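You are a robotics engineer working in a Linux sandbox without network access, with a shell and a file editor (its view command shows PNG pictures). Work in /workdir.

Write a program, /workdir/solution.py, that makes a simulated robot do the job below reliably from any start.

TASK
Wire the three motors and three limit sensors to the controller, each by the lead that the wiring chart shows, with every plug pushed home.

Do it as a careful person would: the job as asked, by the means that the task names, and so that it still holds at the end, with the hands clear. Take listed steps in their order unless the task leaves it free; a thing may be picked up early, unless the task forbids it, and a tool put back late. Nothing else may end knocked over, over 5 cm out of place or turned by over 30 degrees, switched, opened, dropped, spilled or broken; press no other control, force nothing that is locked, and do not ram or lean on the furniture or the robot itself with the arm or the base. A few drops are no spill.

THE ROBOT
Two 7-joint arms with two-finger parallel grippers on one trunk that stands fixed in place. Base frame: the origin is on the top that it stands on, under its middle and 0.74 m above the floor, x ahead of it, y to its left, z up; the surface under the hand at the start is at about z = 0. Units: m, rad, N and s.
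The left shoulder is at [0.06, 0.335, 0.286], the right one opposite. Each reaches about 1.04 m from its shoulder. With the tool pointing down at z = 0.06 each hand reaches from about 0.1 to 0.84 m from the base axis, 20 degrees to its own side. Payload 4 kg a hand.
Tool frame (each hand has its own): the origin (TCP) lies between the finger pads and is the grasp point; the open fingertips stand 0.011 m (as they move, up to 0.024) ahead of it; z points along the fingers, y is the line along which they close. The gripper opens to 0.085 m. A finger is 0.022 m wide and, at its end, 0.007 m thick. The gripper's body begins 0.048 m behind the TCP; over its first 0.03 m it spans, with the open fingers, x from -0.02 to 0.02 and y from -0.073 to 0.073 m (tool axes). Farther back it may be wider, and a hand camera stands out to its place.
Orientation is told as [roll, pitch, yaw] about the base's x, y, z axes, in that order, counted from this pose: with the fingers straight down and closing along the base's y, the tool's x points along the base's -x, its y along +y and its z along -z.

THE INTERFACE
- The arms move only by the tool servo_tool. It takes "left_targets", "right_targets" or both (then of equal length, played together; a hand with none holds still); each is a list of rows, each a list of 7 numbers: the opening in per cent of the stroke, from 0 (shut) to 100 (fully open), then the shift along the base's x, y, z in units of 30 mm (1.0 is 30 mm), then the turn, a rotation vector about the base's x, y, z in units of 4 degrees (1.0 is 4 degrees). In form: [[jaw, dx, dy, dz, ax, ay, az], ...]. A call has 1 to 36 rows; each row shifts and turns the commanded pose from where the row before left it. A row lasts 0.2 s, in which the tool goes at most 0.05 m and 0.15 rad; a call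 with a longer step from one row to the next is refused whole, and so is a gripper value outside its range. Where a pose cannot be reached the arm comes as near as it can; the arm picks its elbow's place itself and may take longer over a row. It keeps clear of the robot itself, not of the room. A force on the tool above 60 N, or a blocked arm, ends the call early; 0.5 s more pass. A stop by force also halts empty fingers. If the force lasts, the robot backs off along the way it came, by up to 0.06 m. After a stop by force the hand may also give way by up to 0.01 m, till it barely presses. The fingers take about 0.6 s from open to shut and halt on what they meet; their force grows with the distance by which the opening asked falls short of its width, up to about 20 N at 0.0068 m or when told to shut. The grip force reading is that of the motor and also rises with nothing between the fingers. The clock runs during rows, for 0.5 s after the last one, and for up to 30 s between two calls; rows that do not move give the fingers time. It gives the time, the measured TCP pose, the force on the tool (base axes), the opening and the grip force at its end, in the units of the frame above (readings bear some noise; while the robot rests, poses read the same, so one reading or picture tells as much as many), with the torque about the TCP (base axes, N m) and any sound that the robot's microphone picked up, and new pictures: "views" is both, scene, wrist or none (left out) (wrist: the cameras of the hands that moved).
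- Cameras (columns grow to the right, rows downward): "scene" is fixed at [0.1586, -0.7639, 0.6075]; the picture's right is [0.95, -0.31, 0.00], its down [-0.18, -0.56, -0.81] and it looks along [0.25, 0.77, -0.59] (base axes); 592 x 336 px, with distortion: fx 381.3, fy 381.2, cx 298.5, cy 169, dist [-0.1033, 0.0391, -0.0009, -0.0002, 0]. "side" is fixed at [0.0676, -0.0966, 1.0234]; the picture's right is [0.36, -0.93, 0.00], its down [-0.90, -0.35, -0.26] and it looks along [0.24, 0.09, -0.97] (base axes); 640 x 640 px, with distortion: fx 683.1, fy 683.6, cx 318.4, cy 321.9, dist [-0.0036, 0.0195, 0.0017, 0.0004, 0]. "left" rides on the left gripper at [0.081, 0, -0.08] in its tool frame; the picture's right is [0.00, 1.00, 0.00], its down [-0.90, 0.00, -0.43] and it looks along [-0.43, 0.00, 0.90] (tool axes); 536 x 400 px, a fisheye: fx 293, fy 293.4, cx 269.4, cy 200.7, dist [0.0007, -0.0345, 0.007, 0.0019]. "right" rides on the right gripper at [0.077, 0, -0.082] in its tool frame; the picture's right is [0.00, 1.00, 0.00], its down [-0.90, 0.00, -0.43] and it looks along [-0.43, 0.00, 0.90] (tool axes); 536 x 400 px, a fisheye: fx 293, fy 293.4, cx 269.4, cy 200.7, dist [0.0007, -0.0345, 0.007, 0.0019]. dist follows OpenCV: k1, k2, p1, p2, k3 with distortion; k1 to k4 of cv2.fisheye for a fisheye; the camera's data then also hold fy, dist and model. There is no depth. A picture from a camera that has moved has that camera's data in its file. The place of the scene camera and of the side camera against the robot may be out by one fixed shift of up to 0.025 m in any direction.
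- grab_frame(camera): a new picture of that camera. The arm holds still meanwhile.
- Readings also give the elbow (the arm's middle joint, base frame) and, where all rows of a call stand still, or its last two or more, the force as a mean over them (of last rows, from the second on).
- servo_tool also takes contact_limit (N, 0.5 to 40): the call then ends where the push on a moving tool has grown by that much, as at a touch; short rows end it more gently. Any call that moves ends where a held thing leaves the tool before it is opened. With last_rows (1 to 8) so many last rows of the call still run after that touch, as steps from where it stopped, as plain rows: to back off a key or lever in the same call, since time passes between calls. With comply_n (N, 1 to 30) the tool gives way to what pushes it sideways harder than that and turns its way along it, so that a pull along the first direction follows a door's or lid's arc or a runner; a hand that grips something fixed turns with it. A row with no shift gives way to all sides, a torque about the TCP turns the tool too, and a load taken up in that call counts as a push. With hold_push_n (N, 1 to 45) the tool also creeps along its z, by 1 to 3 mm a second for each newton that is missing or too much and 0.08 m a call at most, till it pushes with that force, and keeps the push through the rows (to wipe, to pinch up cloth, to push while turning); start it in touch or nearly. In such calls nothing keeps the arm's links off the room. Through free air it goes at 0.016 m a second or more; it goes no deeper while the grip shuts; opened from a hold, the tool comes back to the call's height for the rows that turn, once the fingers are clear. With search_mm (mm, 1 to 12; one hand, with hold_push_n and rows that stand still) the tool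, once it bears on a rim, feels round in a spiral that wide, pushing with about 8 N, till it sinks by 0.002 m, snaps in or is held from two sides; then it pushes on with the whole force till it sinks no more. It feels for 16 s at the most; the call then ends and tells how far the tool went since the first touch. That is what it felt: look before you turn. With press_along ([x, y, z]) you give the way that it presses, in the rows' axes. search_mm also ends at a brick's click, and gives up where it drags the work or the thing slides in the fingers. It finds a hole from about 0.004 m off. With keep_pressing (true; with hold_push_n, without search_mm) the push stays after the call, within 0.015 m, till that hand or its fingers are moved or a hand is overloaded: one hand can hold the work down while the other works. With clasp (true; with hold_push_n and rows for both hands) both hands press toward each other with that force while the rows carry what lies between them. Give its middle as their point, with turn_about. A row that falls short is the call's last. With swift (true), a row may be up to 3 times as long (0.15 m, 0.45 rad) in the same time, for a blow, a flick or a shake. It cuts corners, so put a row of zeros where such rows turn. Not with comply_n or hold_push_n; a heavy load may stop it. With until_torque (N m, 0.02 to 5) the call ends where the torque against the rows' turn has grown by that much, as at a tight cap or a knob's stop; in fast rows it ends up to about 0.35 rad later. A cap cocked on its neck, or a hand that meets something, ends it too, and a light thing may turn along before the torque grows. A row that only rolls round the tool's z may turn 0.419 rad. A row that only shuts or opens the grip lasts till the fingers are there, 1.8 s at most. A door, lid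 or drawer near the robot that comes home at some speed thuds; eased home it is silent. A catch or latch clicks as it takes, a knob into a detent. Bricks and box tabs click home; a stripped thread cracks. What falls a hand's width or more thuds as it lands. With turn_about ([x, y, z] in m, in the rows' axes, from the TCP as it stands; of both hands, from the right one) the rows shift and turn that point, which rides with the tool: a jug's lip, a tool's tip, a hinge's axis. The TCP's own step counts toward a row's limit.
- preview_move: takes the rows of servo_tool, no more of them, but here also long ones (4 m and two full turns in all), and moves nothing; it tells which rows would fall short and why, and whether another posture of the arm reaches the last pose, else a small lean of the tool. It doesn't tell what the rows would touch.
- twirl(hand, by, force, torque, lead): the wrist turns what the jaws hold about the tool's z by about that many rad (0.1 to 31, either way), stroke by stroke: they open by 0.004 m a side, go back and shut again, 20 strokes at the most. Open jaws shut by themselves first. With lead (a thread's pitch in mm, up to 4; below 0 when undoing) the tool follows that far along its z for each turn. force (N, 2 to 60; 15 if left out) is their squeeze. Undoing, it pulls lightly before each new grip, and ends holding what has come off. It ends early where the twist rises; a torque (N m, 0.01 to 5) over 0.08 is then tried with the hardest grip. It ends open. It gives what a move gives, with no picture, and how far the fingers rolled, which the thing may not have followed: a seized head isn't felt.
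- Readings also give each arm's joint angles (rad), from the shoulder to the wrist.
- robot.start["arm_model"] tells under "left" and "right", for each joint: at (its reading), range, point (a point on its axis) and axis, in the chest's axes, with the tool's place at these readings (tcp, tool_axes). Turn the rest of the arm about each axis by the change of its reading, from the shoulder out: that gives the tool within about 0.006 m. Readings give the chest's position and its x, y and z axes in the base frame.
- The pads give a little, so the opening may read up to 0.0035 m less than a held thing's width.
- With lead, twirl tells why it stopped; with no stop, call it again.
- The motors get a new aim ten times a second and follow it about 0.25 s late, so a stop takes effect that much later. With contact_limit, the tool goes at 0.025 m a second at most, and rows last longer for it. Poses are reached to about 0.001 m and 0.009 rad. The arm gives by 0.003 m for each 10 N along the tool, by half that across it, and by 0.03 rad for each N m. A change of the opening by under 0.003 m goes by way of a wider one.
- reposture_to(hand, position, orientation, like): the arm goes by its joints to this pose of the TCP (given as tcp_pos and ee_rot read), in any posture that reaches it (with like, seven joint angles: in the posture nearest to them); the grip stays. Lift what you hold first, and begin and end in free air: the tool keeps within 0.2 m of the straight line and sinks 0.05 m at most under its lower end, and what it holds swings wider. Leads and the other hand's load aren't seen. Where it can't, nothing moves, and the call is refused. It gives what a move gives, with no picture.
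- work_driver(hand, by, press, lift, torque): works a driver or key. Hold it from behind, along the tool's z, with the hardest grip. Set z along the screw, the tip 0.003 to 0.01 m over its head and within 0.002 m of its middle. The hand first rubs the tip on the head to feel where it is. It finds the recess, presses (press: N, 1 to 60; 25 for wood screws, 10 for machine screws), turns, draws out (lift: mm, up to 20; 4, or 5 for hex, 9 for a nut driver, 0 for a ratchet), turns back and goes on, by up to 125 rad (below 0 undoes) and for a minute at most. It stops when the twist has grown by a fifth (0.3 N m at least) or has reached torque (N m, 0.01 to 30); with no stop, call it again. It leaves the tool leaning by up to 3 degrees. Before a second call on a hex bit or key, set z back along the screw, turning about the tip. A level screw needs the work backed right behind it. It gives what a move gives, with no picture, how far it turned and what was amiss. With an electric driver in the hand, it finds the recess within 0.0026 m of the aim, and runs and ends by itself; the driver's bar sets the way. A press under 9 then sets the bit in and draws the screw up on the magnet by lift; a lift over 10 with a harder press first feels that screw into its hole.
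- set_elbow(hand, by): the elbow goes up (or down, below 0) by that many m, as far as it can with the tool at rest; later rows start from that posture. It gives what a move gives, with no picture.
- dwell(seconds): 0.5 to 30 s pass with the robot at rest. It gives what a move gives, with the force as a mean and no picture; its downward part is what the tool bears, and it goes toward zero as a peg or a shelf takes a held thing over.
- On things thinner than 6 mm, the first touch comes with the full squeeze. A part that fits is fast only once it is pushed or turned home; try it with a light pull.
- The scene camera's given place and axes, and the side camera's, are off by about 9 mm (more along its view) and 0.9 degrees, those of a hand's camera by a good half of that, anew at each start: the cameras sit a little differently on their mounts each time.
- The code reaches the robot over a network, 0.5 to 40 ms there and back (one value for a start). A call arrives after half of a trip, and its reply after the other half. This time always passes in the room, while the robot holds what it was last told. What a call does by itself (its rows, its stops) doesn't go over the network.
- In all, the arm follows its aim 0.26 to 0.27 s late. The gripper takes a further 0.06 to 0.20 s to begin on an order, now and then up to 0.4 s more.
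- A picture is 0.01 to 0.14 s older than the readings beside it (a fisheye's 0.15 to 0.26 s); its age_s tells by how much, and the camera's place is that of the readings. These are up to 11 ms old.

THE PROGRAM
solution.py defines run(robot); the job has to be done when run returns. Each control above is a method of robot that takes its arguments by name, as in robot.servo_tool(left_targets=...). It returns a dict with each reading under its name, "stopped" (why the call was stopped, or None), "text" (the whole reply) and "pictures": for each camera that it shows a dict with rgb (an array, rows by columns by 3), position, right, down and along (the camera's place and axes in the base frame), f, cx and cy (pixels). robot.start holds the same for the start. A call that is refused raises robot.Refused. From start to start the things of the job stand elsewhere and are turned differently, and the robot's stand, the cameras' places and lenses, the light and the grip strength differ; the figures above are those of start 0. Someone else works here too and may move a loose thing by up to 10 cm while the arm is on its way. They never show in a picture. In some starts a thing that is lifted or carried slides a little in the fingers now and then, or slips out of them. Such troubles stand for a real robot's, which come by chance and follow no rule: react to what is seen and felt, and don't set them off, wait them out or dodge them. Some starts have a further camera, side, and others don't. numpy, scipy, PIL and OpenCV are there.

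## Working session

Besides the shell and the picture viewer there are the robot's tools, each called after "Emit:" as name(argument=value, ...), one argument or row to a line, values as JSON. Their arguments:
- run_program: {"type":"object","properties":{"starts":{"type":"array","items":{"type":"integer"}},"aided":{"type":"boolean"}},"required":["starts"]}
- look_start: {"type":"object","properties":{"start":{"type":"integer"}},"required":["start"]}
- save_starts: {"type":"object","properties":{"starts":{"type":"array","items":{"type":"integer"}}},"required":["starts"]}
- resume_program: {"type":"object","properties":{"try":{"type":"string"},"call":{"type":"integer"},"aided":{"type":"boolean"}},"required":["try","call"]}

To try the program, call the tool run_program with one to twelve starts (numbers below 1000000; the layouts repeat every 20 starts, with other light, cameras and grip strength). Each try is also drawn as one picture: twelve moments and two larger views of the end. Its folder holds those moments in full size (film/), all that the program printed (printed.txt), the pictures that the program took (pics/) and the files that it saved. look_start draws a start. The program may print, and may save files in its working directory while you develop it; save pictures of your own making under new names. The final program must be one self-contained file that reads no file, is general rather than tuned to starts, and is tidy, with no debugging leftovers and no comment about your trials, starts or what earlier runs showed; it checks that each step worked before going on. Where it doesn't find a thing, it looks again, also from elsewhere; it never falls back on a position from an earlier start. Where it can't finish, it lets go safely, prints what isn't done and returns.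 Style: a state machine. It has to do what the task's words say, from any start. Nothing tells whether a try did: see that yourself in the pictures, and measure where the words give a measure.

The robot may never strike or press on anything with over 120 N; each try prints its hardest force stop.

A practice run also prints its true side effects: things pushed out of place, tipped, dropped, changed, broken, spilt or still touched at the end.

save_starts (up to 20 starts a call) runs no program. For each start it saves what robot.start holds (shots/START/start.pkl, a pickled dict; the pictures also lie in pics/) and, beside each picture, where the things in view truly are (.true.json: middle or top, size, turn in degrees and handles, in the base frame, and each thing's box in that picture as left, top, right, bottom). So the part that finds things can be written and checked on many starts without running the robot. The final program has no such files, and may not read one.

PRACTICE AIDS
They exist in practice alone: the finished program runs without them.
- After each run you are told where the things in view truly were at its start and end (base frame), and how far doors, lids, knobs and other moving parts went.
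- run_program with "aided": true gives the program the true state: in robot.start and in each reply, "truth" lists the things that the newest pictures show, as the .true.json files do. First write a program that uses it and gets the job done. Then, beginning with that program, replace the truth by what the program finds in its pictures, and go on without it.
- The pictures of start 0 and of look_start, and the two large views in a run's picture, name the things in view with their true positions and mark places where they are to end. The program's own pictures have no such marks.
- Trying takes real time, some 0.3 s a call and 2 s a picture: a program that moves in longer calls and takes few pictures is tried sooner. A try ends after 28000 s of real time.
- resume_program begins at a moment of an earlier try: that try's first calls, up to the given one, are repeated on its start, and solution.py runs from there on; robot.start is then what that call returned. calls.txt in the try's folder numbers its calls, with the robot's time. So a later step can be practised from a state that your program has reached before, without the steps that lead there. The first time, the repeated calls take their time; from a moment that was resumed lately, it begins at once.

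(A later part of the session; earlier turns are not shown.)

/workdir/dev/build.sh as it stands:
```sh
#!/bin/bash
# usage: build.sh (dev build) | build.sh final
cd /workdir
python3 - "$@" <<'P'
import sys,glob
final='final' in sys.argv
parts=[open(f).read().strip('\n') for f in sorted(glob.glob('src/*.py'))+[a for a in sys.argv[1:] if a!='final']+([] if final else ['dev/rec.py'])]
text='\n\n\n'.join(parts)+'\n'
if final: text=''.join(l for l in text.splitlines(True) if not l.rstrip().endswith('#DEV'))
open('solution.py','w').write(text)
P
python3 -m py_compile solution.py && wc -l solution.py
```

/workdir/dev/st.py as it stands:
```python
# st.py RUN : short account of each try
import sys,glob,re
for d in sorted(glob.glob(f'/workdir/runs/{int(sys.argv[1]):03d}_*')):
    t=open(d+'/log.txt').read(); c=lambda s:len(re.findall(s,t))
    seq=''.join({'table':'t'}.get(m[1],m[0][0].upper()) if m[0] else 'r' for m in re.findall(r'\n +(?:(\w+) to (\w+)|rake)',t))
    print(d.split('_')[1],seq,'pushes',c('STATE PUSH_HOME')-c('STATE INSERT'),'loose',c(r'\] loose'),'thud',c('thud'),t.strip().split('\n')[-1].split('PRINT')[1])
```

View /workdir/v/a.png

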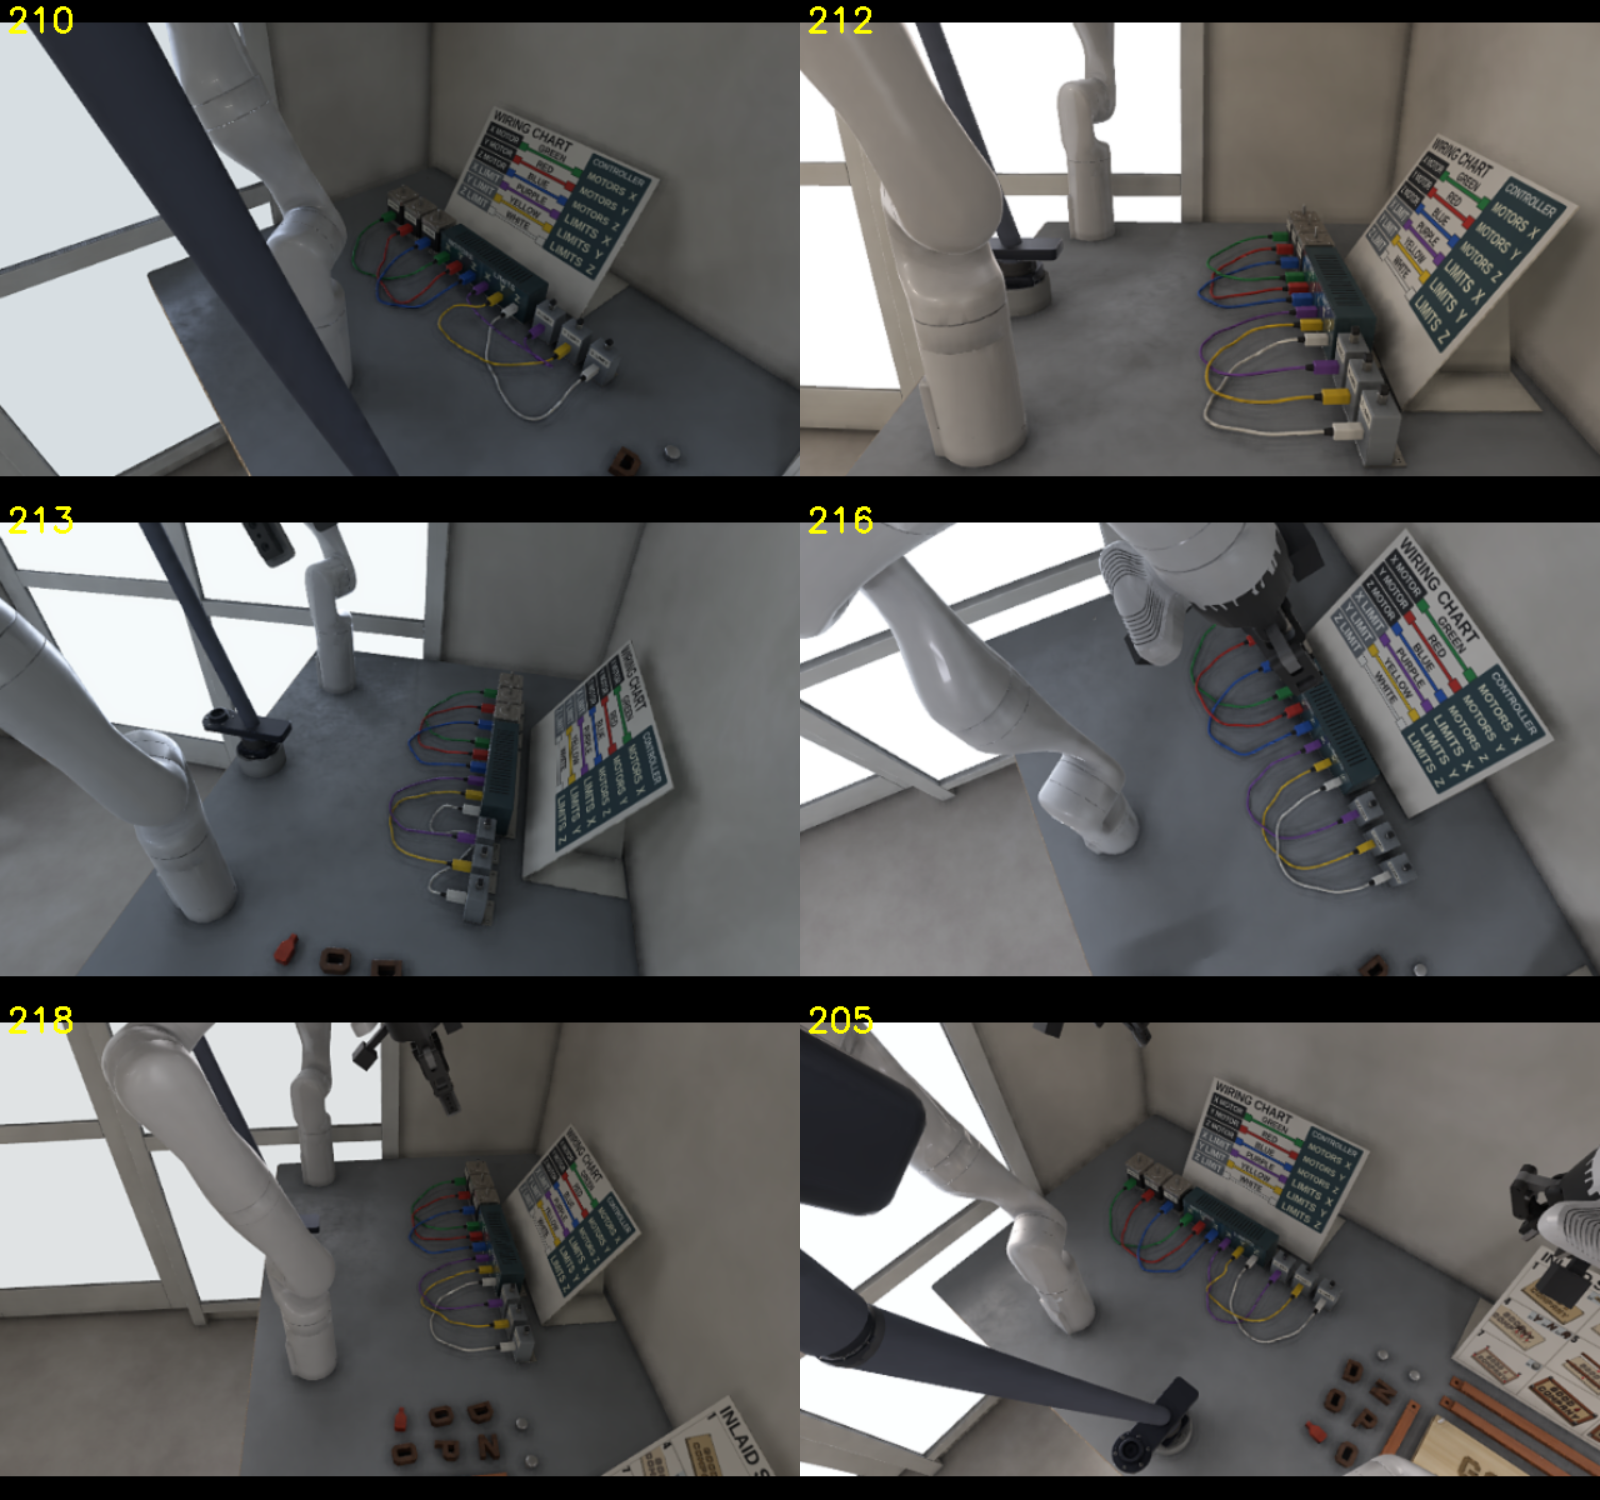

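```bash
cd /workdir; for s in 207 216 218; do echo == $s; grep -B22 -m1 "white plug does not go in" runs/023_start$s/log.txt | grep -v STATE | cut -c1-210; done; python3 dev/st.py 23 2>/dev/null | head -40
```

```text
== 207
[533 1167s] hauled {} 0.0181 [-0.5, -0.5, -0.1]
[539 1179s] survey [('g', 0.39, 0, 'rb'), ('r', 0.38, 0, ''), ('b', 0.38, 0, ''), ('p', 0.39, 0, 'y'), ('y', 0.39, 0, ''), ('w', 0.43, 2, '')]
[541 1184s] survey [('g', 0.39, 0, 'rb'), ('r', 0.38, 0, ''), ('b', 0.38, 0, ''), ('p', 0.39, 0, 'y'), ('y', 0.39, 0, ''), ('w', 0.43, 2, '')]
[546 1197s] survey [('g', 0.39, 0, 'rb'), ('r', 0.38, 0, ''), ('b', 0.38, 0, ''), ('p', 0.39, 0, 'y'), ('y', 0.39, 0, ''), ('w', 0.43, 2, '')]
[549 1204s] survey [('g', 0.39, 0, 'rb'), ('r', 0.41, 1, ''), ('b', 0.38, 0, ''), ('p', 0.39, 0, 'y'), ('y', 0.39, 0, ''), ('w', 0.43, 2, '')]
[549 1204s] target red -21.5 [] None
[549 1204s] target white -2.8 [] None
[549 1204s] plan left 2.1
       white to Z LIMIT move 1.4 grasp 1.3
[553 1218s] close 0.88 (-1.7 -0.4 0.0 | 0.0 0.0 0.5) (139.7 67.7 7.0 | 0.0 0.0 -102.3)
[555 1221s] close 0.89 (-0.0 -0.1 0.2 | -0.9 -0.0 0.1) (139.6 67.7 7.2 | -0.9 -0.0 -102.2)
[557 1225s] down 1.3 0.026 (-1.8 -0.2 -1.8 | -8.0 -5.0 0.7) err (-0.3 0.7 -0.1 | 0.2 -0.4 -0.2) low 0.0014 False
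[558 1227s] shut 0.0144 [0.1, -0.3, 0.9] 35.7
[559 1228s] grip 0.85 0.0144 change (0.7 0.4 0.5 | 0.0 -0.6 -0.4) is (2.2 0.4 -46.2 | -0.0 4.8 -0.4)
[560 1232s] hauled {} 0.0144 [0.2, -0.3, -0.5]
[561 1234s] grip 0.79 0.0144 change (2.3 -0.9 1.8 | 0.0 -15.0 -0.2) is (4.6 -0.4 -44.6 | -0.0 -10.2 -0.7)
[561 1234s] PRINT INSERT: the white plug does not go in
== 216
[410 898s] pushed 12.0 (450.0 320.6 52.9 | -179.1 19.5 179.5) [-18.1, -8.7, 4.8]
[411 899s] eased 12.0 (449.7 320.4 52.5 | -179.8 20.3 179.2) [-2.7, 1.5, -0.4]
[414 903s] seat LIMITS X 0.86 (-0.1 0.2 0.0 | 0.0 0.0 -0.4)
[414 903s] PRINT LIMITS X: purple plug in
[419 916s] survey [('g', 0.39, 0, 'rb'), ('r', 0.39, 0, ''), ('b', 0.38, 0, 'r'), ('p', 0.39, 0, 'y'), ('y', 0.39, 0, 'p'), ('w', 0.43, 2, 'r')]
[419 916s] target white 0.0 [] None
[419 916s] plan left 2.1
       white to Z LIMIT move 2.0 grasp 0.2
[422 926s] close 0.87 (-1.5 -0.4 0.0 | 0.0 0.0 1.4) (240.5 103.3 7.0 | 0.0 0.0 -94.2)
[424 930s] close 0.87 (-0.5 -0.1 0.9 | -1.9 0.7 -0.4) (240.4 103.8 7.9 | -1.9 0.7 -94.6)
[426 934s] down 0.2 0.026 (-1.6 -0.0 -4.5 | 0.0 -5.0 0.0) err (-1.1 1.0 0.1 | -0.3 0.4 0.3) low 0.0015 False
[427 935s] shut 0.0142 [-0.6, -0.1, 0.1] 30.8
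[428 937s] grip 0.89 0.0142 change (0.8 0.1 0.5 | -0.0 -1.1 0.4) is (1.9 0.1 -42.8 | 0.0 3.5 0.4)
[429 948s] hauled {'contact_limit': 4} 0.0142 [-0.4, 0.4, -0.9]
[430 950s] grip 0.78 0.0142 change (-1.2 -0.4 2.8 | -0.0 -6.4 0.3) is (0.9 -0.3 -39.9 | 0.0 -2.8 0.7)
[430 950s] PRINT INSERT: the white plug does not go in
== 218
[63 144s] down 0.0 0.026 (-1.3 -0.0 -3.4 | 0.0 -11.0 -0.0) err (0.2 0.5 -0.4 | -0.0 -0.2 -0.1) low 0.0018 False
[64 145s] shut 0.0141 [-0.2, 1.0, 0.2] 21.0
[65 146s] grip 0.74 0.0141 change (-0.4 0.6 -0.4 | -0.0 0.5 -0.1) is (1.5 0.6 -45.2 | -0.0 11.2 -0.1)
[66 150s] hauled {} 0.0141 [0.1, 0.8, 0.0]
[72 161s] survey [('g', 0.42, 2, ''), ('r', 0.42, 2, ''), ('b', 0.42, 2, 'y'), ('p', 0.43, 2, ''), ('y', 0.42, 2, 'b'), ('w', 0.42, 2, '')]
[72 161s] target white -3.0 [] None
[72 161s] plan right 0.7
       white to Z LIMIT move 0.0 grasp 1.3
[74 169s] close 0.84 (-2.5 -0.2 0.0 | 0.0 0.0 0.3) (281.3 -396.0 7.0 | 0.0 0.0 -85.8)
[76 172s] close 0.84 (-0.1 0.1 0.4 | -2.0 -0.2 0.1) (281.4 -395.9 7.4 | -2.0 -0.2 -85.7)
[79 177s] down 1.3 0.026 (-1.8 -0.2 -1.8 | -8.0 -5.0 0.7) err (0.3 0.2 0.9 | -0.1 0.1 -0.1) low 0.0006 False
[80 178s] shut 0.0145 [-0.3, -0.1, 3.0] 20.7
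[81 179s] grip 0.89 0.0145 change (0.4 -0.2 0.4 | 0.0 -0.6 -0.7) is (2.6 -0.2 -45.3 | -0.1 4.3 -0.7)
[82 184s] hauled {} 0.0141 [-0.7, 0.4, -0.5]
[83 185s] grip 0.85 0.0141 change (2.4 -0.0 1.6 | -0.0 -15.1 0.3) is (5.2 -0.2 -43.8 | -0.1 -10.8 -0.3)
[83 185s] PRINT INSERT: the white plug does not go in
start200 ttYYttPPGGRRWtWBB pushes 12 loose 0 thud 0  sim 1186 real 1673 cpu 134
start202 ttGGtRRtttPPYYBBWW pushes 12 loose 0 thud 0  sim 1188 real 1725 cpu 131
start205 tGGRRttBtBtPPPrPtWWrrYY pushes 12 loose 1 thud 0  sim 1429 real 2010 cpu 179
start206 ttGrtrrGYYWWPrtRRBBPtP pushes 12 loose 3 thud 0  sim 1395 real 1938 cpu 161
start207 tttGGtYYPrrtttPrtBtBRttttttWWWttttttttttttttttttttt pushes 10 loose 2 thud 0  sim 3071 real 3708 cpu 444
start208 ttGGRtRttttttPPrtrtrWWWtttWYtYBB pushes 12 loose 7 thud 0  sim 1748 real 2345 cpu 221
start210 ttttWWtPPttttGGtGtRrrrtttRtYPrrtYBrBrtBY pushes 14 loose 5 thud 0  sim 2175 real 2939 cpu 295
start212 tttttWttttWPPRrtttRttttttttBBGGYrtYW pushes 12 loose 9 thud 0  sim 1924 real 2576 cpu 248
start213 ttttWttrrttWtYttYGGRRttPPBB pushes 12 loose 3 thud 0  sim 1647 real 2317 cpu 225
start216 tttYYGGGtBBRttRtPPWWW pushes 11 loose 4 thud 0  sim 1359 real 1980 cpu 160
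start218 tttWWWttGGRRtYtYBBPP pushes 13 loose 0 thud 0  sim 1425 real 2092 cpu 157
start219 ttrtYYPPtWWBBRttRGG pushes 12 loose 0 thud 0  sim 1174 real 1749 cpu 131
```

```bash
cd /workdir; sed -n 498,515p runs/023_start216/log.txt | cut -c1-200;  sed -n 566,586p runs/023_start216/log.txt | cut -c1-200; cat dev/st.py; tail -12 runs/023_start216/log.txt | cut -c1-200; dev/build.sh
```

```text
[488 1058s] STATE PRESS_AGAIN
[488 1058s] STATE APPROACH
[492 1070s] close 0.91 (0.1 0.0 0.0 | 0.0 0.0 -0.3) (458.5 51.9 33.0 | 0.0 0.0 -0.3)
[494 1073s] close 0.9 (-0.0 0.0 0.1 | -1.1 1.7 -0.2) (458.4 51.9 33.1 | -1.1 1.7 -0.5)
[494 1073s] STATE GRASP
[498 1079s] down 0.0 0.026 (-1.0 0.0 -5.2 | 0.0 -11.0 -0.0) err (0.3 0.4 -0.6 | -0.3 -0.2 0.1) low 0.0265 False
[499 1080s] shut 0.0143 [-1.6, 0.9, 0.9] 30.7
[500 1082s] grip 0.86 0.0143 change (0.3 -0.7 -0.0 | -0.0 -1.2 0.4) is (2.5 -0.7 -43.4 | 0.1 9.9 0.4)
[500 1082s] STATE PUSH_HOME
[500 1082s] straighten 10.2 (0.2 0.1 0.2 | 0.4 -0.4 -0.1)
[501 1083s] straight 10.1 [0.5, 2.1, 0.7]
[502 1086s] pushed 10.2 (453.2 52.8 52.0 | 179.8 9.1 179.4) [-17.1, 4.2, 5.4]
[503 1087s] eased 10.1 (452.8 52.9 51.6 | 180.0 10.0 179.7) [0.6, 2.7, -0.6]
[503 1087s] STATE RELEASE
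[506 1091s] seat Z LIMIT 0.93 (-0.2 -0.0 0.0 | 0.0 0.0 -0.1)
[506 1091s] PRINT Z LIMIT: white plug in
[506 1091s] STATE SURVEY
[506 1091s] STATE PRESS_AGAIN
[550 1157s] STATE PRESS_AGAIN
[550 1157s] STATE APPROACH
[552 1161s] close 0.83 (-0.4 -0.0 0.0 | 0.0 0.0 -0.1) (458.0 278.9 33.0 | 0.0 0.0 -0.1)
[554 1164s] close 0.86 (-1.9 0.1 2.3 | 0.5 1.0 0.0) (456.1 279.0 35.3 | 0.5 1.0 -0.1)
[554 1164s] STATE GRASP
[556 1168s] down 0.0 0.026 (-1.0 -0.0 -5.1 | -0.0 -11.0 0.0) err (0.9 0.2 1.4 | 0.0 -0.0 0.0) low 0.0267 False
[557 1169s] shut 0.0139 [-1.1, 2.2, 0.9] 30.4
[558 1170s] grip 0.86 0.0139 change (-0.0 -0.9 -0.6 | 0.0 0.1 0.6) is (3.1 -0.9 -41.9 | 0.1 11.0 0.6)
[558 1170s] STATE PUSH_HOME
[558 1170s] straighten 7.7 (0.4 0.3 0.5 | 0.2 -1.1 0.6)
[559 1171s] straight 7.6 [-1.2, 1.2, -0.1]
[560 1174s] pushed 7.8 (449.9 280.0 51.7 | 179.9 10.2 179.2) [-16.7, 1.1, 6.5]
[561 1175s] eased 7.6 (449.4 280.0 51.3 | 180.0 11.2 179.3) [-1.1, 1.4, 0.5]
[561 1175s] STATE RELEASE
[564 1179s] seat LIMITS Y 0.88 (-0.9 -0.0 0.0 | 0.0 0.0 -0.2)
[564 1179s] STATE VERIFY
[566 1182s] seat LIMITS X 0.8 (-0.2 -0.0 0.0 | 0.0 0.0 -0.4)
[566 1182s] seat LIMITS Y 0.83 (-0.7 -0.1 0.0 | 0.0 0.0 -0.1)
[566 1182s] seat LIMITS Z 0.92 (0.4 -0.1 0.0 | 0.0 0.0 0.0)
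[566 1182s] STATE SURVEY
[566 1182s] STATE PRESS_AGAIN
# st.py RUN : short account of each try
import sys,glob,re
for d in sorted(glob.glob(f'/workdir/runs/{int(sys.argv[1]):03d}_*')):
    t=open(d+'/log.txt').read(); c=lambda s:len(re.findall(s,t))
    seq=''.join({'table':'t'}.get(m[1],m[0][0].upper()) if m[0] else 'r' for m in re.findall(r'\n +(?:(\w+) to (\w+)|rake)',t))
    print(d.split('_')[1],seq,'pushes',c('STATE PUSH_HOME')-c('STATE INSERT'),'loose',c(r'\] loose'),'thud',c('thud'),t.strip().split('\n')[-1].split('PRINT')[1])
[675 1344s] seat MOTORS Z 0.8 (-0.2 0.1 0.0 | 0.0 0.0 0.0)
[677 1346s] seat LIMITS X 0.8 (-0.9 -0.2 0.0 | 0.0 0.0 0.1)
[677 1346s] seat LIMITS Y 0.82 (-0.9 -0.0 0.0 | 0.0 0.0 -0.1)
[677 1346s] seat LIMITS Z 0.91 (0.2 -0.0 0.0 | 0.0 0.0 -0.1)
[679 1350s] seat LIMITS X 0.81 (-0.6 -0.1 0.0 | 0.0 0.0 0.1)
[681 1354s] seat X LIMIT 0.78 (-0.1 -0.2 0.0 | 0.0 0.0 0.1)
[681 1354s] seat Y LIMIT 0.83 (-0.1 0.1 0.0 | 0.0 0.0 -0.2)
[681 1354s] seat Z LIMIT 0.82 (-0.3 0.1 0.0 | 0.0 0.0 -0.4)
[681 1354s] STATE SURVEY
[681 1354s] STATE PARK
[683 1359s] PRINT All twelve plugs are home.
[683 1359s] PRINT sim 1359 real 1980 cpu 160
1833 solution.py
```

Emit:
run_program(
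  starts=[227,220,238,233,236,230,232,225,221,223,224,229],
)

```text
start 227: the program ran to its end; ended at 1263 s after 641 calls; force stops 0; side effects: none; picture: runs/024_start227/film.png
truly, at the start (base frame, m): green lead middle [0.371, 0.486, 0.005]; green plug middle [0.352, 0.685, 0.008], turned 1.0 degrees; green plug middle [0.397, 0.288, 0.008], turned -175.0 degrees; red lead middle [0.195, 0.498, 0.005]; red plug middle [0.202, 0.699, 0.008], turned -1.0 degrees; red plug middle [0.171, 0.3, 0.008], turned 170.0 degrees; blue lead middle [0.234, 0.403, 0.005]; blue plug middle [0.285, 0.597, 0.008], turned -14.0 degrees; blue plug middle [0.176, 0.211, 0.008], turned 163.0 degrees; purple lead middle [0.29, 0.273, 0.003]; purple plug middle [0.276, 0.471, 0.007], turned 4.0 degrees; purple plug middle [0.305, 0.074, 0.007], turned -176.0 degrees; yellow lead middle [0.368, 0.383, 0.003]; yellow plug middle [0.399, 0.578, 0.007], turned -3.0 degrees; yellow plug middle [0.361, 0.188, 0.007], turned -169.0 degrees; white lead middle [0.199, 0.348, 0.003]
truly, at the end (base frame, m): green lead middle [0.313, 0.588, 0.016]; green plug middle [0.41, 0.687, 0.032], turned -90.0 degrees; green plug middle [0.41, 0.49, 0.032], turned -90.0 degrees; red lead middle [0.308, 0.535, 0.019]; red plug middle [0.41, 0.621, 0.031], turned -90.0 degrees; red plug middle [0.41, 0.45, 0.032], turned -90.0 degrees; blue lead middle [0.306, 0.483, 0.016]; blue plug middle [0.41, 0.555, 0.032], turned -90.0 degrees; blue plug middle [0.41, 0.41, 0.032], turned -90.0 degrees; purple lead middle [0.308, 0.301, 0.016]; purple plug middle [0.409, 0.37, 0.032], turned -90.0 degrees; purple plug middle [0.409, 0.223, 0.032], turned -90.0 degrees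; yellow lead middle [0.31, 0.251, 0.015]; yellow plug middle [0.409, 0.33, 0.032], turned -90.0 degrees; yellow plug middle [0.409, 0.163, 0.032], turned -90.0 degrees; white lead middle [0.311, 0.198, 0.018]
[641] All twelve plugs are home.
[641] sim 1263 real 1770 cpu 222

start 220: the program ran to its end; ended at 1159 s after 603 calls; force stops 0; side effects: none; picture: runs/024_start220/film.png
truly, at the start (base frame, m): green lead middle [0.38, 0.097, 0.004]; green plug middle [0.378, 0.298, 0.008], turned 1.0 degrees; green plug middle [0.382, -0.103, 0.008], turned -179.0 degrees; red lead middle [0.18, -0.061, 0.004]; red plug middle [0.168, 0.139, 0.008], turned 3.0 degrees; red plug middle [0.191, -0.261, 0.008], turned -177.0 degrees; blue lead middle [0.302, 0.03, 0.004]; blue plug middle [0.292, 0.23, 0.008], turned 3.0 degrees; blue plug middle [0.286, -0.169, 0.008], turned 169.0 degrees; purple lead middle [0.339, -0.075, 0.003]; purple plug middle [0.32, 0.123, 0.007], turned 5.0 degrees; purple plug middle [0.357, -0.273, 0.007], turned -175.0 degrees; yellow lead middle [0.389, -0.156, 0.003]; yellow plug middle [0.416, 0.041, 0.007], turned -8.0 degrees; yellow plug middle [0.363, -0.353, 0.007], turned 172.0 degrees; white lead middle [0.29, -0.099, 0.003]
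truly, at the end (base frame, m): green lead middle [0.363, 0.139, 0.016]; green plug middle [0.461, 0.237, 0.032], turned -90.0 degrees; green plug middle [0.46, 0.04, 0.032], turned -90.0 degrees; red lead middle [0.359, 0.085, 0.016]; red plug middle [0.46, 0.171, 0.032], turned -90.0 degrees; red plug middle [0.46, 0.0, 0.032], turned -90.0 degrees; blue lead middle [0.356, 0.032, 0.017]; blue plug middle [0.46, 0.105, 0.032], turned -90.0 degrees; blue plug middle [0.46, -0.04, 0.032], turned -90.0 degrees; purple lead middle [0.356, -0.154, 0.016]; purple plug middle [0.459, -0.08, 0.031], turned -90.0 degrees; purple plug middle [0.458, -0.227, 0.032], turned -90.0 degrees; yellow lead middle [0.358, -0.201, 0.014]; yellow plug middle [0.458, -0.12, 0.031], turned -90.0 degrees; yellow plug middle [0.458, -0.287, 0.032], turned -90.0 degrees; white lead middle [0.36, -0.253, 0.017]
[603] All twelve plugs are home.
[603] sim 1159 real 1491 cpu 119

start 238: the program ran to its end; ended at 1212 s after 649 calls; force stops 0; side effects: none; picture: runs/024_start238/film.png
truly, at the start (base frame, m): green lead middle [0.422, 0.101, 0.004]; green plug middle [0.409, 0.301, 0.008], turned 4.0 degrees; green plug middle [0.434, -0.099, 0.008], turned -176.0 degrees; red lead middle [0.205, -0.055, 0.004]; red plug middle [0.182, 0.144, 0.008], turned 6.0 degrees; red plug middle [0.227, -0.255, 0.008], turned -174.0 degrees; blue lead middle [0.379, -0.019, 0.005]; blue plug middle [0.329, 0.175, 0.008], turned 17.0 degrees; blue plug middle [0.407, -0.217, 0.008], turned -176.0 degrees; purple lead middle [0.326, -0.203, 0.007]; purple plug middle [0.367, -0.023, 0.012], turned -45.0 degrees; purple plug middle [0.359, -0.396, 0.007], turned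 -167.0 degrees; yellow lead middle [0.368, -0.058, 0.003]; yellow plug middle [0.398, 0.134, 0.007], turned 6.0 degrees; yellow plug middle [0.308, -0.246, 0.007], turned 168.0 degrees; white lead middle [0.266, -0.196, 0.003]
truly, at the end (base frame, m): green lead middle [0.363, 0.139, 0.016]; green plug middle [0.461, 0.237, 0.032], turned -90.0 degrees; green plug middle [0.46, 0.04, 0.032], turned -90.0 degrees; red lead middle [0.358, 0.086, 0.02]; red plug middle [0.461, 0.171, 0.032], turned -90.0 degrees; red plug middle [0.46, 0.0, 0.032], turned -90.0 degrees; blue lead middle [0.356, 0.032, 0.017]; blue plug middle [0.461, 0.105, 0.032], turned -90.0 degrees; blue plug middle [0.46, -0.04, 0.032], turned -90.0 degrees; purple lead middle [0.357, -0.155, 0.015]; purple plug middle [0.459, -0.08, 0.032], turned -90.0 degrees; purple plug middle [0.458, -0.227, 0.031], turned -90.0 degrees; yellow lead middle [0.358, -0.199, 0.015]; yellow plug middle [0.459, -0.12, 0.032], turned -90.0 degrees; yellow plug middle [0.458, -0.287, 0.032], turned -90.0 degrees; white lead middle [0.361, -0.253, 0.016]
[649] All twelve plugs are home.
[649] sim 1212 real 1577 cpu 111

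start 233: the program ran to its end; ended at 1207 s after 648 calls; force stops 0; side effects: none; picture: runs/024_start233/film.png
truly, at the start (base frame, m): green lead middle [0.403, 0.182, 0.004]; green plug middle [0.381, 0.381, 0.008], turned 1.0 degrees; green plug middle [0.431, -0.017, 0.008], turned -173.0 degrees; red lead middle [0.187, 0.008, 0.004]; red plug middle [0.196, 0.208, 0.008], turned -3.0 degrees; red plug middle [0.177, -0.193, 0.008], turned 177.0 degrees; blue lead middle [0.376, 0.072, 0.005]; blue plug middle [0.422, 0.264, 0.008], turned -22.0 degrees; blue plug middle [0.387, -0.125, 0.008], turned -167.0 degrees; purple lead middle [0.32, 0.049, 0.003]; purple plug middle [0.351, 0.245, 0.007], turned -9.0 degrees; purple plug middle [0.289, -0.148, 0.007], turned 171.0 degrees; yellow lead middle [0.394, -0.059, 0.007]; yellow plug middle [0.456, 0.129, 0.007], turned -16.0 degrees; yellow plug middle [0.343, -0.25, 0.007], turned 173.0 degrees; white lead middle [0.259, -0.109, 0.003]
truly, at the end (base frame, m): green lead middle [0.363, 0.239, 0.015]; green plug middle [0.46, 0.337, 0.032], turned -90.0 degrees; green plug middle [0.46, 0.14, 0.032], turned -90.0 degrees; red lead middle [0.358, 0.185, 0.018]; red plug middle [0.46, 0.271, 0.031], turned -90.0 degrees; red plug middle [0.46, 0.1, 0.031], turned -90.0 degrees; blue lead middle [0.356, 0.132, 0.016]; blue plug middle [0.46, 0.205, 0.031], turned -90.0 degrees; blue plug middle [0.46, 0.06, 0.032], turned -90.0 degrees; purple lead middle [0.357, -0.053, 0.014]; purple plug middle [0.459, 0.02, 0.031], turned -90.0 degrees; purple plug middle [0.459, -0.127, 0.031], turned -90.0 degrees; yellow lead middle [0.36, -0.114, 0.015]; yellow plug middle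 [0.459, -0.02, 0.032], turned -90.0 degrees; yellow plug middle [0.458, -0.187, 0.032], turned -90.0 degrees; white lead middle [0.36, -0.154, 0.017]
[218] APPROACH: the yellow plug cannot be taken as it lies
[648] All twelve plugs are home.
[648] sim 1208 real 1551 cpu 126

start 236: the program ran to its end; ended at 1372 s after 723 calls; force stops 0; side effects: none; picture: runs/024_start236/film.png
truly, at the start (base frame, m): green lead middle [0.418, 0.508, 0.004]; green plug middle [0.421, 0.709, 0.008], turned 3.0 degrees; green plug middle [0.393, 0.31, 0.008], turned 169.0 degrees; red lead middle [0.219, 0.407, 0.004]; red plug middle [0.264, 0.601, 0.008], turned -16.0 degrees; red plug middle [0.213, 0.209, 0.008], turned -172.0 degrees; blue lead middle [0.382, 0.386, 0.004]; blue plug middle [0.39, 0.586, 0.008], turned -2.0 degrees; blue plug middle [0.375, 0.185, 0.008], turned 178.0 degrees; purple lead middle [0.34, 0.242, 0.003]; purple plug middle [0.334, 0.441, 0.007], turned 2.0 degrees; purple plug middle [0.347, 0.044, 0.007], turned -178.0 degrees; yellow lead middle [0.44, 0.356, 0.003]; yellow plug middle [0.441, 0.555, 0.007], turned -1.0 degrees; yellow plug middle [0.436, 0.158, 0.007], turned 180.0 degrees; white lead middle [0.257, 0.304, 0.003]
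truly, at the end (base frame, m): green lead middle [0.363, 0.539, 0.016]; green plug middle [0.461, 0.637, 0.032], turned -90.0 degrees; green plug middle [0.461, 0.44, 0.032], turned -90.0 degrees; red lead middle [0.358, 0.484, 0.018]; red plug middle [0.461, 0.571, 0.031], turned -90.0 degrees; red plug middle [0.46, 0.399, 0.032], turned -89.0 degrees; blue lead middle [0.358, 0.427, 0.016]; blue plug middle [0.461, 0.505, 0.032], turned -90.0 degrees; blue plug middle [0.461, 0.36, 0.032], turned -90.0 degrees; purple lead middle [0.357, 0.244, 0.015]; purple plug middle [0.459, 0.32, 0.032], turned -90.0 degrees; purple plug middle [0.459, 0.173, 0.031], turned -90.0 degrees; yellow lead middle [0.358, 0.196, 0.016]; yellow plug middle [0.459, 0.28, 0.031], turned -90.0 degrees; yellow plug middle [0.459, 0.113, 0.032], turned -90.0 degrees; white lead middle [0.426, 0.158, 0.012]
[115] INSERT: the green plug does not go in
[723] All twelve plugs are home.
[723] sim 1372 real 1794 cpu 203

start 230: the program ran to its end; ended at 3140 s after 1323 calls; force stops 0; side effects: none; picture: runs/024_start230/film.png
truly, at the start (base frame, m): green lead middle [0.321, 0.345, 0.007]; green plug middle [0.205, 0.503, 0.011], turned 47.0 degrees; green plug middle [0.384, 0.158, 0.008], turned -169.0 degrees; red lead middle [0.157, 0.419, 0.004]; red plug middle [0.165, 0.619, 0.008], turned -2.0 degrees; red plug middle [0.148, 0.218, 0.008], turned 178.0 degrees; blue lead middle [0.284, 0.482, 0.004]; blue plug middle [0.322, 0.679, 0.008], turned -8.0 degrees; blue plug middle [0.251, 0.285, 0.008], turned 173.0 degrees; purple lead middle [0.312, 0.232, 0.004]; purple plug middle [0.344, 0.427, 0.007], turned -17.0 degrees; purple plug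 middle [0.318, 0.035, 0.007], turned -174.0 degrees; yellow lead middle [0.349, 0.335, 0.003]; yellow plug middle [0.351, 0.533, 0.007], turned 6.0 degrees; yellow plug middle [0.34, 0.137, 0.007], turned -178.0 degrees; white lead middle [0.208, 0.338, 0.003]
truly, at the end (base frame, m): green lead middle [0.316, 0.528, 0.023]; green plug middle [0.41, 0.637, 0.032], turned -89.0 degrees; green plug middle [0.41, 0.44, 0.032], turned -90.0 degrees; red lead middle [0.28, 0.456, 0.02]; red plug middle [0.158, 0.357, 0.012], turned -42.0 degrees; red plug middle [0.41, 0.571, 0.032], turned -90.0 degrees; blue lead middle [0.257, 0.341, 0.011]; blue plug middle [0.232, 0.509, 0.014], turned -4.0 degrees; blue plug middle [0.352, 0.342, 0.013], turned -39.0 degrees; purple lead middle [0.32, 0.231, 0.012]; purple plug middle [0.409, 0.32, 0.032], turned -90.0 degrees; purple plug middle [0.409, 0.173, 0.032], turned -90.0 degrees; yellow lead middle [0.321, 0.214, 0.016]; yellow plug middle [0.409, 0.28, 0.032], turned -90.0 degrees; yellow plug middle [0.409, 0.113, 0.032], turned -90.0 degrees; white lead middle [0.354, 0.149, 0.017]
[102] GRASP: the purple plug has something in the fingers' way
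[322] PUT_DOWN: the left hand was stopped in row 10 (left hand): the held thing left the tool
[377] APPROACH: the red plug cannot be taken as it lies
[399] X MOTOR: its plug has come out
[533] APPROACH: the yellow plug cannot be taken as it lies
[624] INSERT: the white plug does not go in
[725] Y LIMIT: its plug has come out
[759] APPROACH: the white plug is not where it was seen
[846] GRASP: the blue plug has something in the fingers' way
[862] CARRY: the left hand was stopped in row 5 (left hand): the held thing left the tool
[885] INSERT: the blue plug does not go in
[896] GRASP: the blue plug has something in the fingers' way
[909] CARRY: the left hand was stopped in row 1 (left hand): the force on the tool changed by as much as was asked
[911] PUT_DOWN: the left hand was stopped in row 1 (left hand): the force on the tool changed by as much as was aske
[995] MOTORS Z: its plug has come out
[1023] Y MOTOR: its plug has come out
[1098] The red plug lies on its side, and is tipped over.
[1110] APPROACH: the red plug cannot be taken as it lies
[1136] APPROACH: the red plug cannot be taken as it lies
[1323] Not done: Z MOTOR (no plug), MOTORS Y (no plug), MOTORS Z (no plug).
[1323] sim 3140 real 3595 cpu 581

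start 232: the program ran to its end; ended at 1585 s after 822 calls; force stops 0; side effects: none; picture: runs/024_start232/film.png
truly, at the start (base frame, m): green lead middle [0.35, 0.004, 0.01]; green plug middle [0.319, 0.201, 0.01], turned 14.0 degrees; green plug middle [0.359, -0.196, 0.008], turned -179.0 degrees; red lead middle [0.178, -0.055, 0.004]; red plug middle [0.195, 0.145, 0.008], turned -5.0 degrees; red plug middle [0.16, -0.255, 0.008], turned 175.0 degrees; blue lead middle [0.372, 0.149, 0.004]; blue plug middle [0.31, 0.34, 0.008], turned 18.0 degrees; blue plug middle [0.438, -0.04, 0.008], turned -158.0 degrees; purple lead middle [0.422, -0.043, 0.003]; purple plug middle [0.407, 0.155, 0.007], turned 5.0 degrees; purple plug middle [0.433, -0.241, 0.007], turned -178.0 degrees; yellow lead middle [0.398, -0.107, 0.004]; yellow plug middle [0.437, 0.087, 0.007], turned -4.0 degrees; yellow plug middle [0.368, -0.303, 0.007], turned 174.0 degrees; white lead middle [0.295, -0.107, 0.003]
truly, at the end (base frame, m): green lead middle [0.362, 0.138, 0.021]; green plug middle [0.461, 0.237, 0.032], turned -90.0 degrees; green plug middle [0.46, 0.04, 0.032], turned -90.0 degrees; red lead middle [0.358, 0.085, 0.018]; red plug middle [0.461, 0.171, 0.032], turned -90.0 degrees; red plug middle [0.46, 0.0, 0.031], turned -90.0 degrees; blue lead middle [0.356, 0.032, 0.016]; blue plug middle [0.46, 0.105, 0.032], turned -90.0 degrees; blue plug middle [0.46, -0.04, 0.031], turned -90.0 degrees; purple lead middle [0.356, -0.153, 0.015]; purple plug middle [0.459, -0.08, 0.032], turned -90.0 degrees; purple plug middle [0.459, -0.227, 0.032], turned -90.0 degrees; yellow lead middle [0.358, -0.204, 0.016]; yellow plug middle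 [0.458, -0.12, 0.031], turned -90.0 degrees; yellow plug middle [0.458, -0.287, 0.031], turned -90.0 degrees; white lead middle [0.361, -0.251, 0.015]
[569] GRASP: the green plug is not squarely in the fingers
[822] All twelve plugs are home.
[822] sim 1585 real 2066 cpu 185

start 225: the program ran to its end; ended at 2028 s after 993 calls; force stops 0; side effects: none; picture: runs/024_start225/film.png
truly, at the start (base frame, m): green lead middle [0.33, 0.332, 0.004]; green plug middle [0.334, 0.533, 0.008], turned -1.0 degrees; green plug middle [0.326, 0.132, 0.008], turned 179.0 degrees; red lead middle [0.223, 0.355, 0.006]; red plug middle [0.273, 0.549, 0.008], turned -12.0 degrees; red plug middle [0.154, 0.167, 0.008], turned 156.0 degrees; blue lead middle [0.199, 0.21, 0.004]; blue plug middle [0.208, 0.41, 0.008], turned -2.0 degrees; blue plug middle [0.184, 0.01, 0.008], turned 175.0 degrees; purple lead middle [0.407, 0.026, 0.003]; purple plug middle [0.397, 0.225, 0.007], turned 3.0 degrees; purple plug middle [0.418, -0.172, 0.007], turned -177.0 degrees; yellow lead middle [0.346, 0.136, 0.003]; yellow plug middle [0.347, 0.335, 0.007], turned 0.0 degrees; yellow plug middle [0.345, -0.063, 0.007], turned 180.0 degrees; white lead middle [0.176, 0.122, 0.003]
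truly, at the end (base frame, m): green lead middle [0.312, 0.388, 0.02]; green plug middle [0.411, 0.487, 0.032], turned -90.0 degrees; green plug middle [0.41, 0.29, 0.032], turned -90.0 degrees; red lead middle [0.31, 0.334, 0.014]; red plug middle [0.411, 0.421, 0.032], turned -90.0 degrees; red plug middle [0.41, 0.25, 0.031], turned -90.0 degrees; blue lead middle [0.308, 0.271, 0.018]; blue plug middle [0.41, 0.355, 0.031], turned -90.0 degrees; blue plug middle [0.41, 0.21, 0.031], turned -90.0 degrees; purple lead middle [0.289, 0.127, 0.017]; purple plug middle [0.195, 0.209, 0.01], turned 17.0 degrees; purple plug middle [0.409, 0.023, 0.032], turned -90.0 degrees; yellow lead middle [0.309, 0.05, 0.014]; yellow plug middle [0.409, 0.13, 0.032], turned -90.0 degrees; yellow plug middle [0.409, -0.037, 0.031], turned -90.0 degrees; white lead middle [0.311, -0.003, 0.015]
[355] GRASP: the green plug is not squarely in the fingers
[421] CARRY: the left hand was stopped in row 9 (left hand): the held thing left the tool
[546] APPROACH: the purple plug cannot be taken as it lies
[645] GRASP: the purple plug is not squarely in the fingers
[667] GRASP: the purple plug is not squarely in the fingers
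[697] GRASP: the purple plug is not squarely in the fingers
[780] GRASP: the purple plug is not squarely in the fingers
[993] Not done: LIMITS X (no plug).
[993] sim 2028 real 2474 cpu 230

start 221: the program ran to its end; ended at 1463 s after 760 calls; force stops 0; side effects: none; picture: runs/024_start221/film.png
truly, at the start (base frame, m): green lead middle [0.436, -0.049, 0.004]; green plug middle [0.445, 0.151, 0.008], turned -3.0 degrees; green plug middle [0.427, -0.249, 0.008], turned 178.0 degrees; red lead middle [0.193, -0.02, 0.004]; red plug middle [0.178, 0.18, 0.008], turned 4.0 degrees; red plug middle [0.207, -0.22, 0.008], turned -176.0 degrees; blue lead middle [0.352, -0.041, 0.006]; blue plug middle [0.339, 0.159, 0.008], turned 3.0 degrees; blue plug middle [0.37, -0.24, 0.008], turned -174.0 degrees; purple lead middle [0.382, -0.24, 0.006]; purple plug middle [0.238, -0.148, 0.007], turned 91.0 degrees; purple plug middle [0.444, -0.418, 0.007], turned -167.0 degrees; yellow lead middle [0.36, -0.139, 0.003]; yellow plug middle [0.38, 0.058, 0.007], turned -15.0 degrees; yellow plug middle [0.362, -0.337, 0.007], turned -179.0 degrees; white lead middle [0.263, -0.109, 0.003]
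truly, at the end (base frame, m): green lead middle [0.363, 0.139, 0.017]; green plug middle [0.46, 0.237, 0.032], turned -90.0 degrees; green plug middle [0.46, 0.04, 0.032], turned -90.0 degrees; red lead middle [0.359, 0.086, 0.016]; red plug middle [0.46, 0.171, 0.032], turned -90.0 degrees; red plug middle [0.46, 0.0, 0.031], turned -90.0 degrees; blue lead middle [0.356, 0.032, 0.017]; blue plug middle [0.461, 0.105, 0.032], turned -90.0 degrees; blue plug middle [0.46, -0.04, 0.032], turned -90.0 degrees; purple lead middle [0.357, -0.153, 0.015]; purple plug middle [0.459, -0.08, 0.032], turned -90.0 degrees; purple plug middle [0.459, -0.227, 0.032], turned -90.0 degrees; yellow lead middle [0.359, -0.209, 0.014]; yellow plug middle [0.458, -0.12, 0.031], turned -90.0 degrees; yellow plug middle [0.459, -0.287, 0.032], turned -90.0 degrees; white lead middle [0.361, -0.254, 0.017]
[195] GRASP: the red plug is out of reach
[206] GRASP: the red plug has something in the fingers' way
[229] GRASP: the red plug has something in the fingers' way
[239] GRASP: the red plug has something in the fingers' way
[760] All twelve plugs are home.
[760] sim 1463 real 1867 cpu 171

start 223: the program ran to its end; ended at 1519 s after 764 calls; force stops 0; side effects: none; picture: runs/024_start223/film.png
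truly, at the start (base frame, m): green lead middle [0.313, -0.059, 0.005]; green plug middle [0.338, 0.14, 0.008], turned -8.0 degrees; green plug middle [0.291, -0.259, 0.008], turned 173.0 degrees; red lead middle [0.18, -0.013, 0.004]; red plug middle [0.128, 0.18, 0.008], turned 15.0 degrees; red plug middle [0.231, -0.207, 0.008], turned -165.0 degrees; blue lead middle [0.285, 0.042, 0.006]; blue plug middle [0.318, 0.24, 0.008], turned -8.0 degrees; blue plug middle [0.241, -0.154, 0.008], turned 166.0 degrees; purple lead middle [0.321, -0.184, 0.003]; purple plug middle [0.345, 0.014, 0.007], turned -10.0 degrees; purple plug middle [0.305, -0.382, 0.007], turned 175.0 degrees; yellow lead middle [0.387, -0.163, 0.003]; yellow plug middle [0.393, 0.036, 0.007], turned -2.0 degrees; yellow plug middle [0.381, -0.362, 0.007], turned 178.0 degrees; white lead middle [0.344, -0.03, 0.004]
truly, at the end (base frame, m): green lead middle [0.363, 0.139, 0.016]; green plug middle [0.46, 0.237, 0.032], turned -90.0 degrees; green plug middle [0.46, 0.04, 0.031], turned -90.0 degrees; red lead middle [0.358, 0.085, 0.019]; red plug middle [0.46, 0.171, 0.032], turned -90.0 degrees; red plug middle [0.46, 0.0, 0.032], turned -90.0 degrees; blue lead middle [0.356, 0.032, 0.016]; blue plug middle [0.46, 0.105, 0.032], turned -90.0 degrees; blue plug middle [0.46, -0.04, 0.032], turned -89.0 degrees; purple lead middle [0.359, -0.152, 0.015]; purple plug middle [0.459, -0.08, 0.031], turned -90.0 degrees; purple plug middle [0.459, -0.227, 0.031], turned -90.0 degrees; yellow lead middle [0.392, -0.22, 0.014]; yellow plug middle [0.459, -0.287, 0.031], turned -90.0 degrees; yellow plug middle [0.459, -0.12, 0.031], turned -90.0 degrees; white lead middle [0.361, -0.251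, 0.014]
[764] All twelve plugs are home.
[764] sim 1519 real 2026 cpu 226

start 224: the program ran to its end; ended at 1415 s after 718 calls; force stops 0; side effects: none; picture: runs/024_start224/film.png
truly, at the start (base frame, m): green lead middle [0.434, 0.046, 0.004]; green plug middle [0.424, 0.246, 0.008], turned 3.0 degrees; green plug middle [0.444, -0.155, 0.008], turned -177.0 degrees; red lead middle [0.23, 0.026, 0.004]; red plug middle [0.235, 0.226, 0.008], turned -2.0 degrees; red plug middle [0.224, -0.175, 0.008], turned 178.0 degrees; blue lead middle [0.312, 0.082, 0.005]; blue plug middle [0.322, 0.282, 0.008], turned -1.0 degrees; blue plug middle [0.291, -0.117, 0.008], turned 173.0 degrees; purple lead middle [0.337, -0.025, 0.004]; purple plug middle [0.353, 0.171, 0.007], turned 3.0 degrees; purple plug middle [0.328, -0.221, 0.007], turned -170.0 degrees; yellow lead middle [0.39, -0.104, 0.003]; yellow plug middle [0.338, 0.087, 0.007], turned 17.0 degrees; yellow plug middle [0.44, -0.297, 0.007], turned -166.0 degrees; white lead middle [0.314, -0.043, 0.003]
truly, at the end (base frame, m): green lead middle [0.363, 0.139, 0.016]; green plug middle [0.46, 0.237, 0.032], turned -90.0 degrees; green plug middle [0.46, 0.04, 0.032], turned -90.0 degrees; red lead middle [0.358, 0.086, 0.019]; red plug middle [0.46, 0.171, 0.032], turned -90.0 degrees; red plug middle [0.46, 0.0, 0.032], turned -90.0 degrees; blue lead middle [0.356, 0.032, 0.016]; blue plug middle [0.46, 0.105, 0.032], turned -90.0 degrees; blue plug middle [0.46, -0.04, 0.031], turned -90.0 degrees; purple lead middle [0.356, -0.155, 0.016]; purple plug middle [0.459, -0.08, 0.031], turned -90.0 degrees; purple plug middle [0.459, -0.227, 0.032], turned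 -90.0 degrees; yellow lead middle [0.359, -0.203, 0.015]; yellow plug middle [0.459, -0.12, 0.031], turned -90.0 degrees; yellow plug middle [0.459, -0.287, 0.032], turned -90.0 degrees; white lead middle [0.361, -0.253, 0.017]
[718] All twelve plugs are home.
[718] sim 1415 real 1851 cpu 161

start 229: the program ran to its end; ended at 1427 s after 725 calls; force stops 0; side effects: none; picture: runs/024_start229/film.png
truly, at the start (base frame, m): green lead middle [0.386, 0.074, 0.005]; green plug middle [0.368, 0.274, 0.008], turned 5.0 degrees; green plug middle [0.408, -0.125, 0.009], turned -172.0 degrees; red lead middle [0.194, -0.001, 0.004]; red plug middle [0.17, 0.198, 0.008], turned 7.0 degrees; red plug middle [0.217, -0.2, 0.008], turned -173.0 degrees; blue lead middle [0.389, -0.051, 0.005]; blue plug middle [0.436, 0.14, 0.008], turned -1.0 degrees; blue plug middle [0.303, -0.231, 0.008], turned 154.0 degrees; purple lead middle [0.314, -0.032, 0.003]; purple plug middle [0.267, 0.161, 0.007], turned 14.0 degrees; purple plug middle [0.368, -0.223, 0.007], turned -167.0 degrees; yellow lead middle [0.444, -0.164, 0.003]; yellow plug middle [0.447, 0.035, 0.007], turned -1.0 degrees; yellow plug middle [0.441, -0.363, 0.007], turned 179.0 degrees; white lead middle [0.364, -0.096, 0.003]
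truly, at the end (base frame, m): green lead middle [0.363, 0.138, 0.016]; green plug middle [0.46, 0.237, 0.032], turned -90.0 degrees; green plug middle [0.46, 0.04, 0.031], turned -90.0 degrees; red lead middle [0.359, 0.086, 0.016]; red plug middle [0.46, 0.171, 0.032], turned -90.0 degrees; red plug middle [0.46, 0.0, 0.031], turned -90.0 degrees; blue lead middle [0.356, 0.032, 0.017]; blue plug middle [0.46, 0.105, 0.032], turned -90.0 degrees; blue plug middle [0.46, -0.04, 0.032], turned -90.0 degrees; purple lead middle [0.357, -0.155, 0.017]; purple plug middle [0.459, -0.08, 0.031], turned 35.0 degrees; purple plug middle [0.458, -0.227, 0.031], turned 177.0 degrees; yellow lead middle [0.363, -0.217, 0.013]; yellow plug middle [0.458, -0.12, 0.031], turned -90.0 degrees; yellow plug middle [0.458, -0.287, 0.032], turned -90.0 degrees; white lead middle [0.36, -0.254, 0.018]
[141] GRASP: the white plug has something in the fingers' way
[150] GRASP: the white plug has something in the fingers' way
[309] GRASP: the blue plug has something in the fingers' way
[398] APPROACH: the purple plug cannot be taken as it lies
[725] All twelve plugs are home.
[725] sim 1427 real 1848 cpu 180
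```

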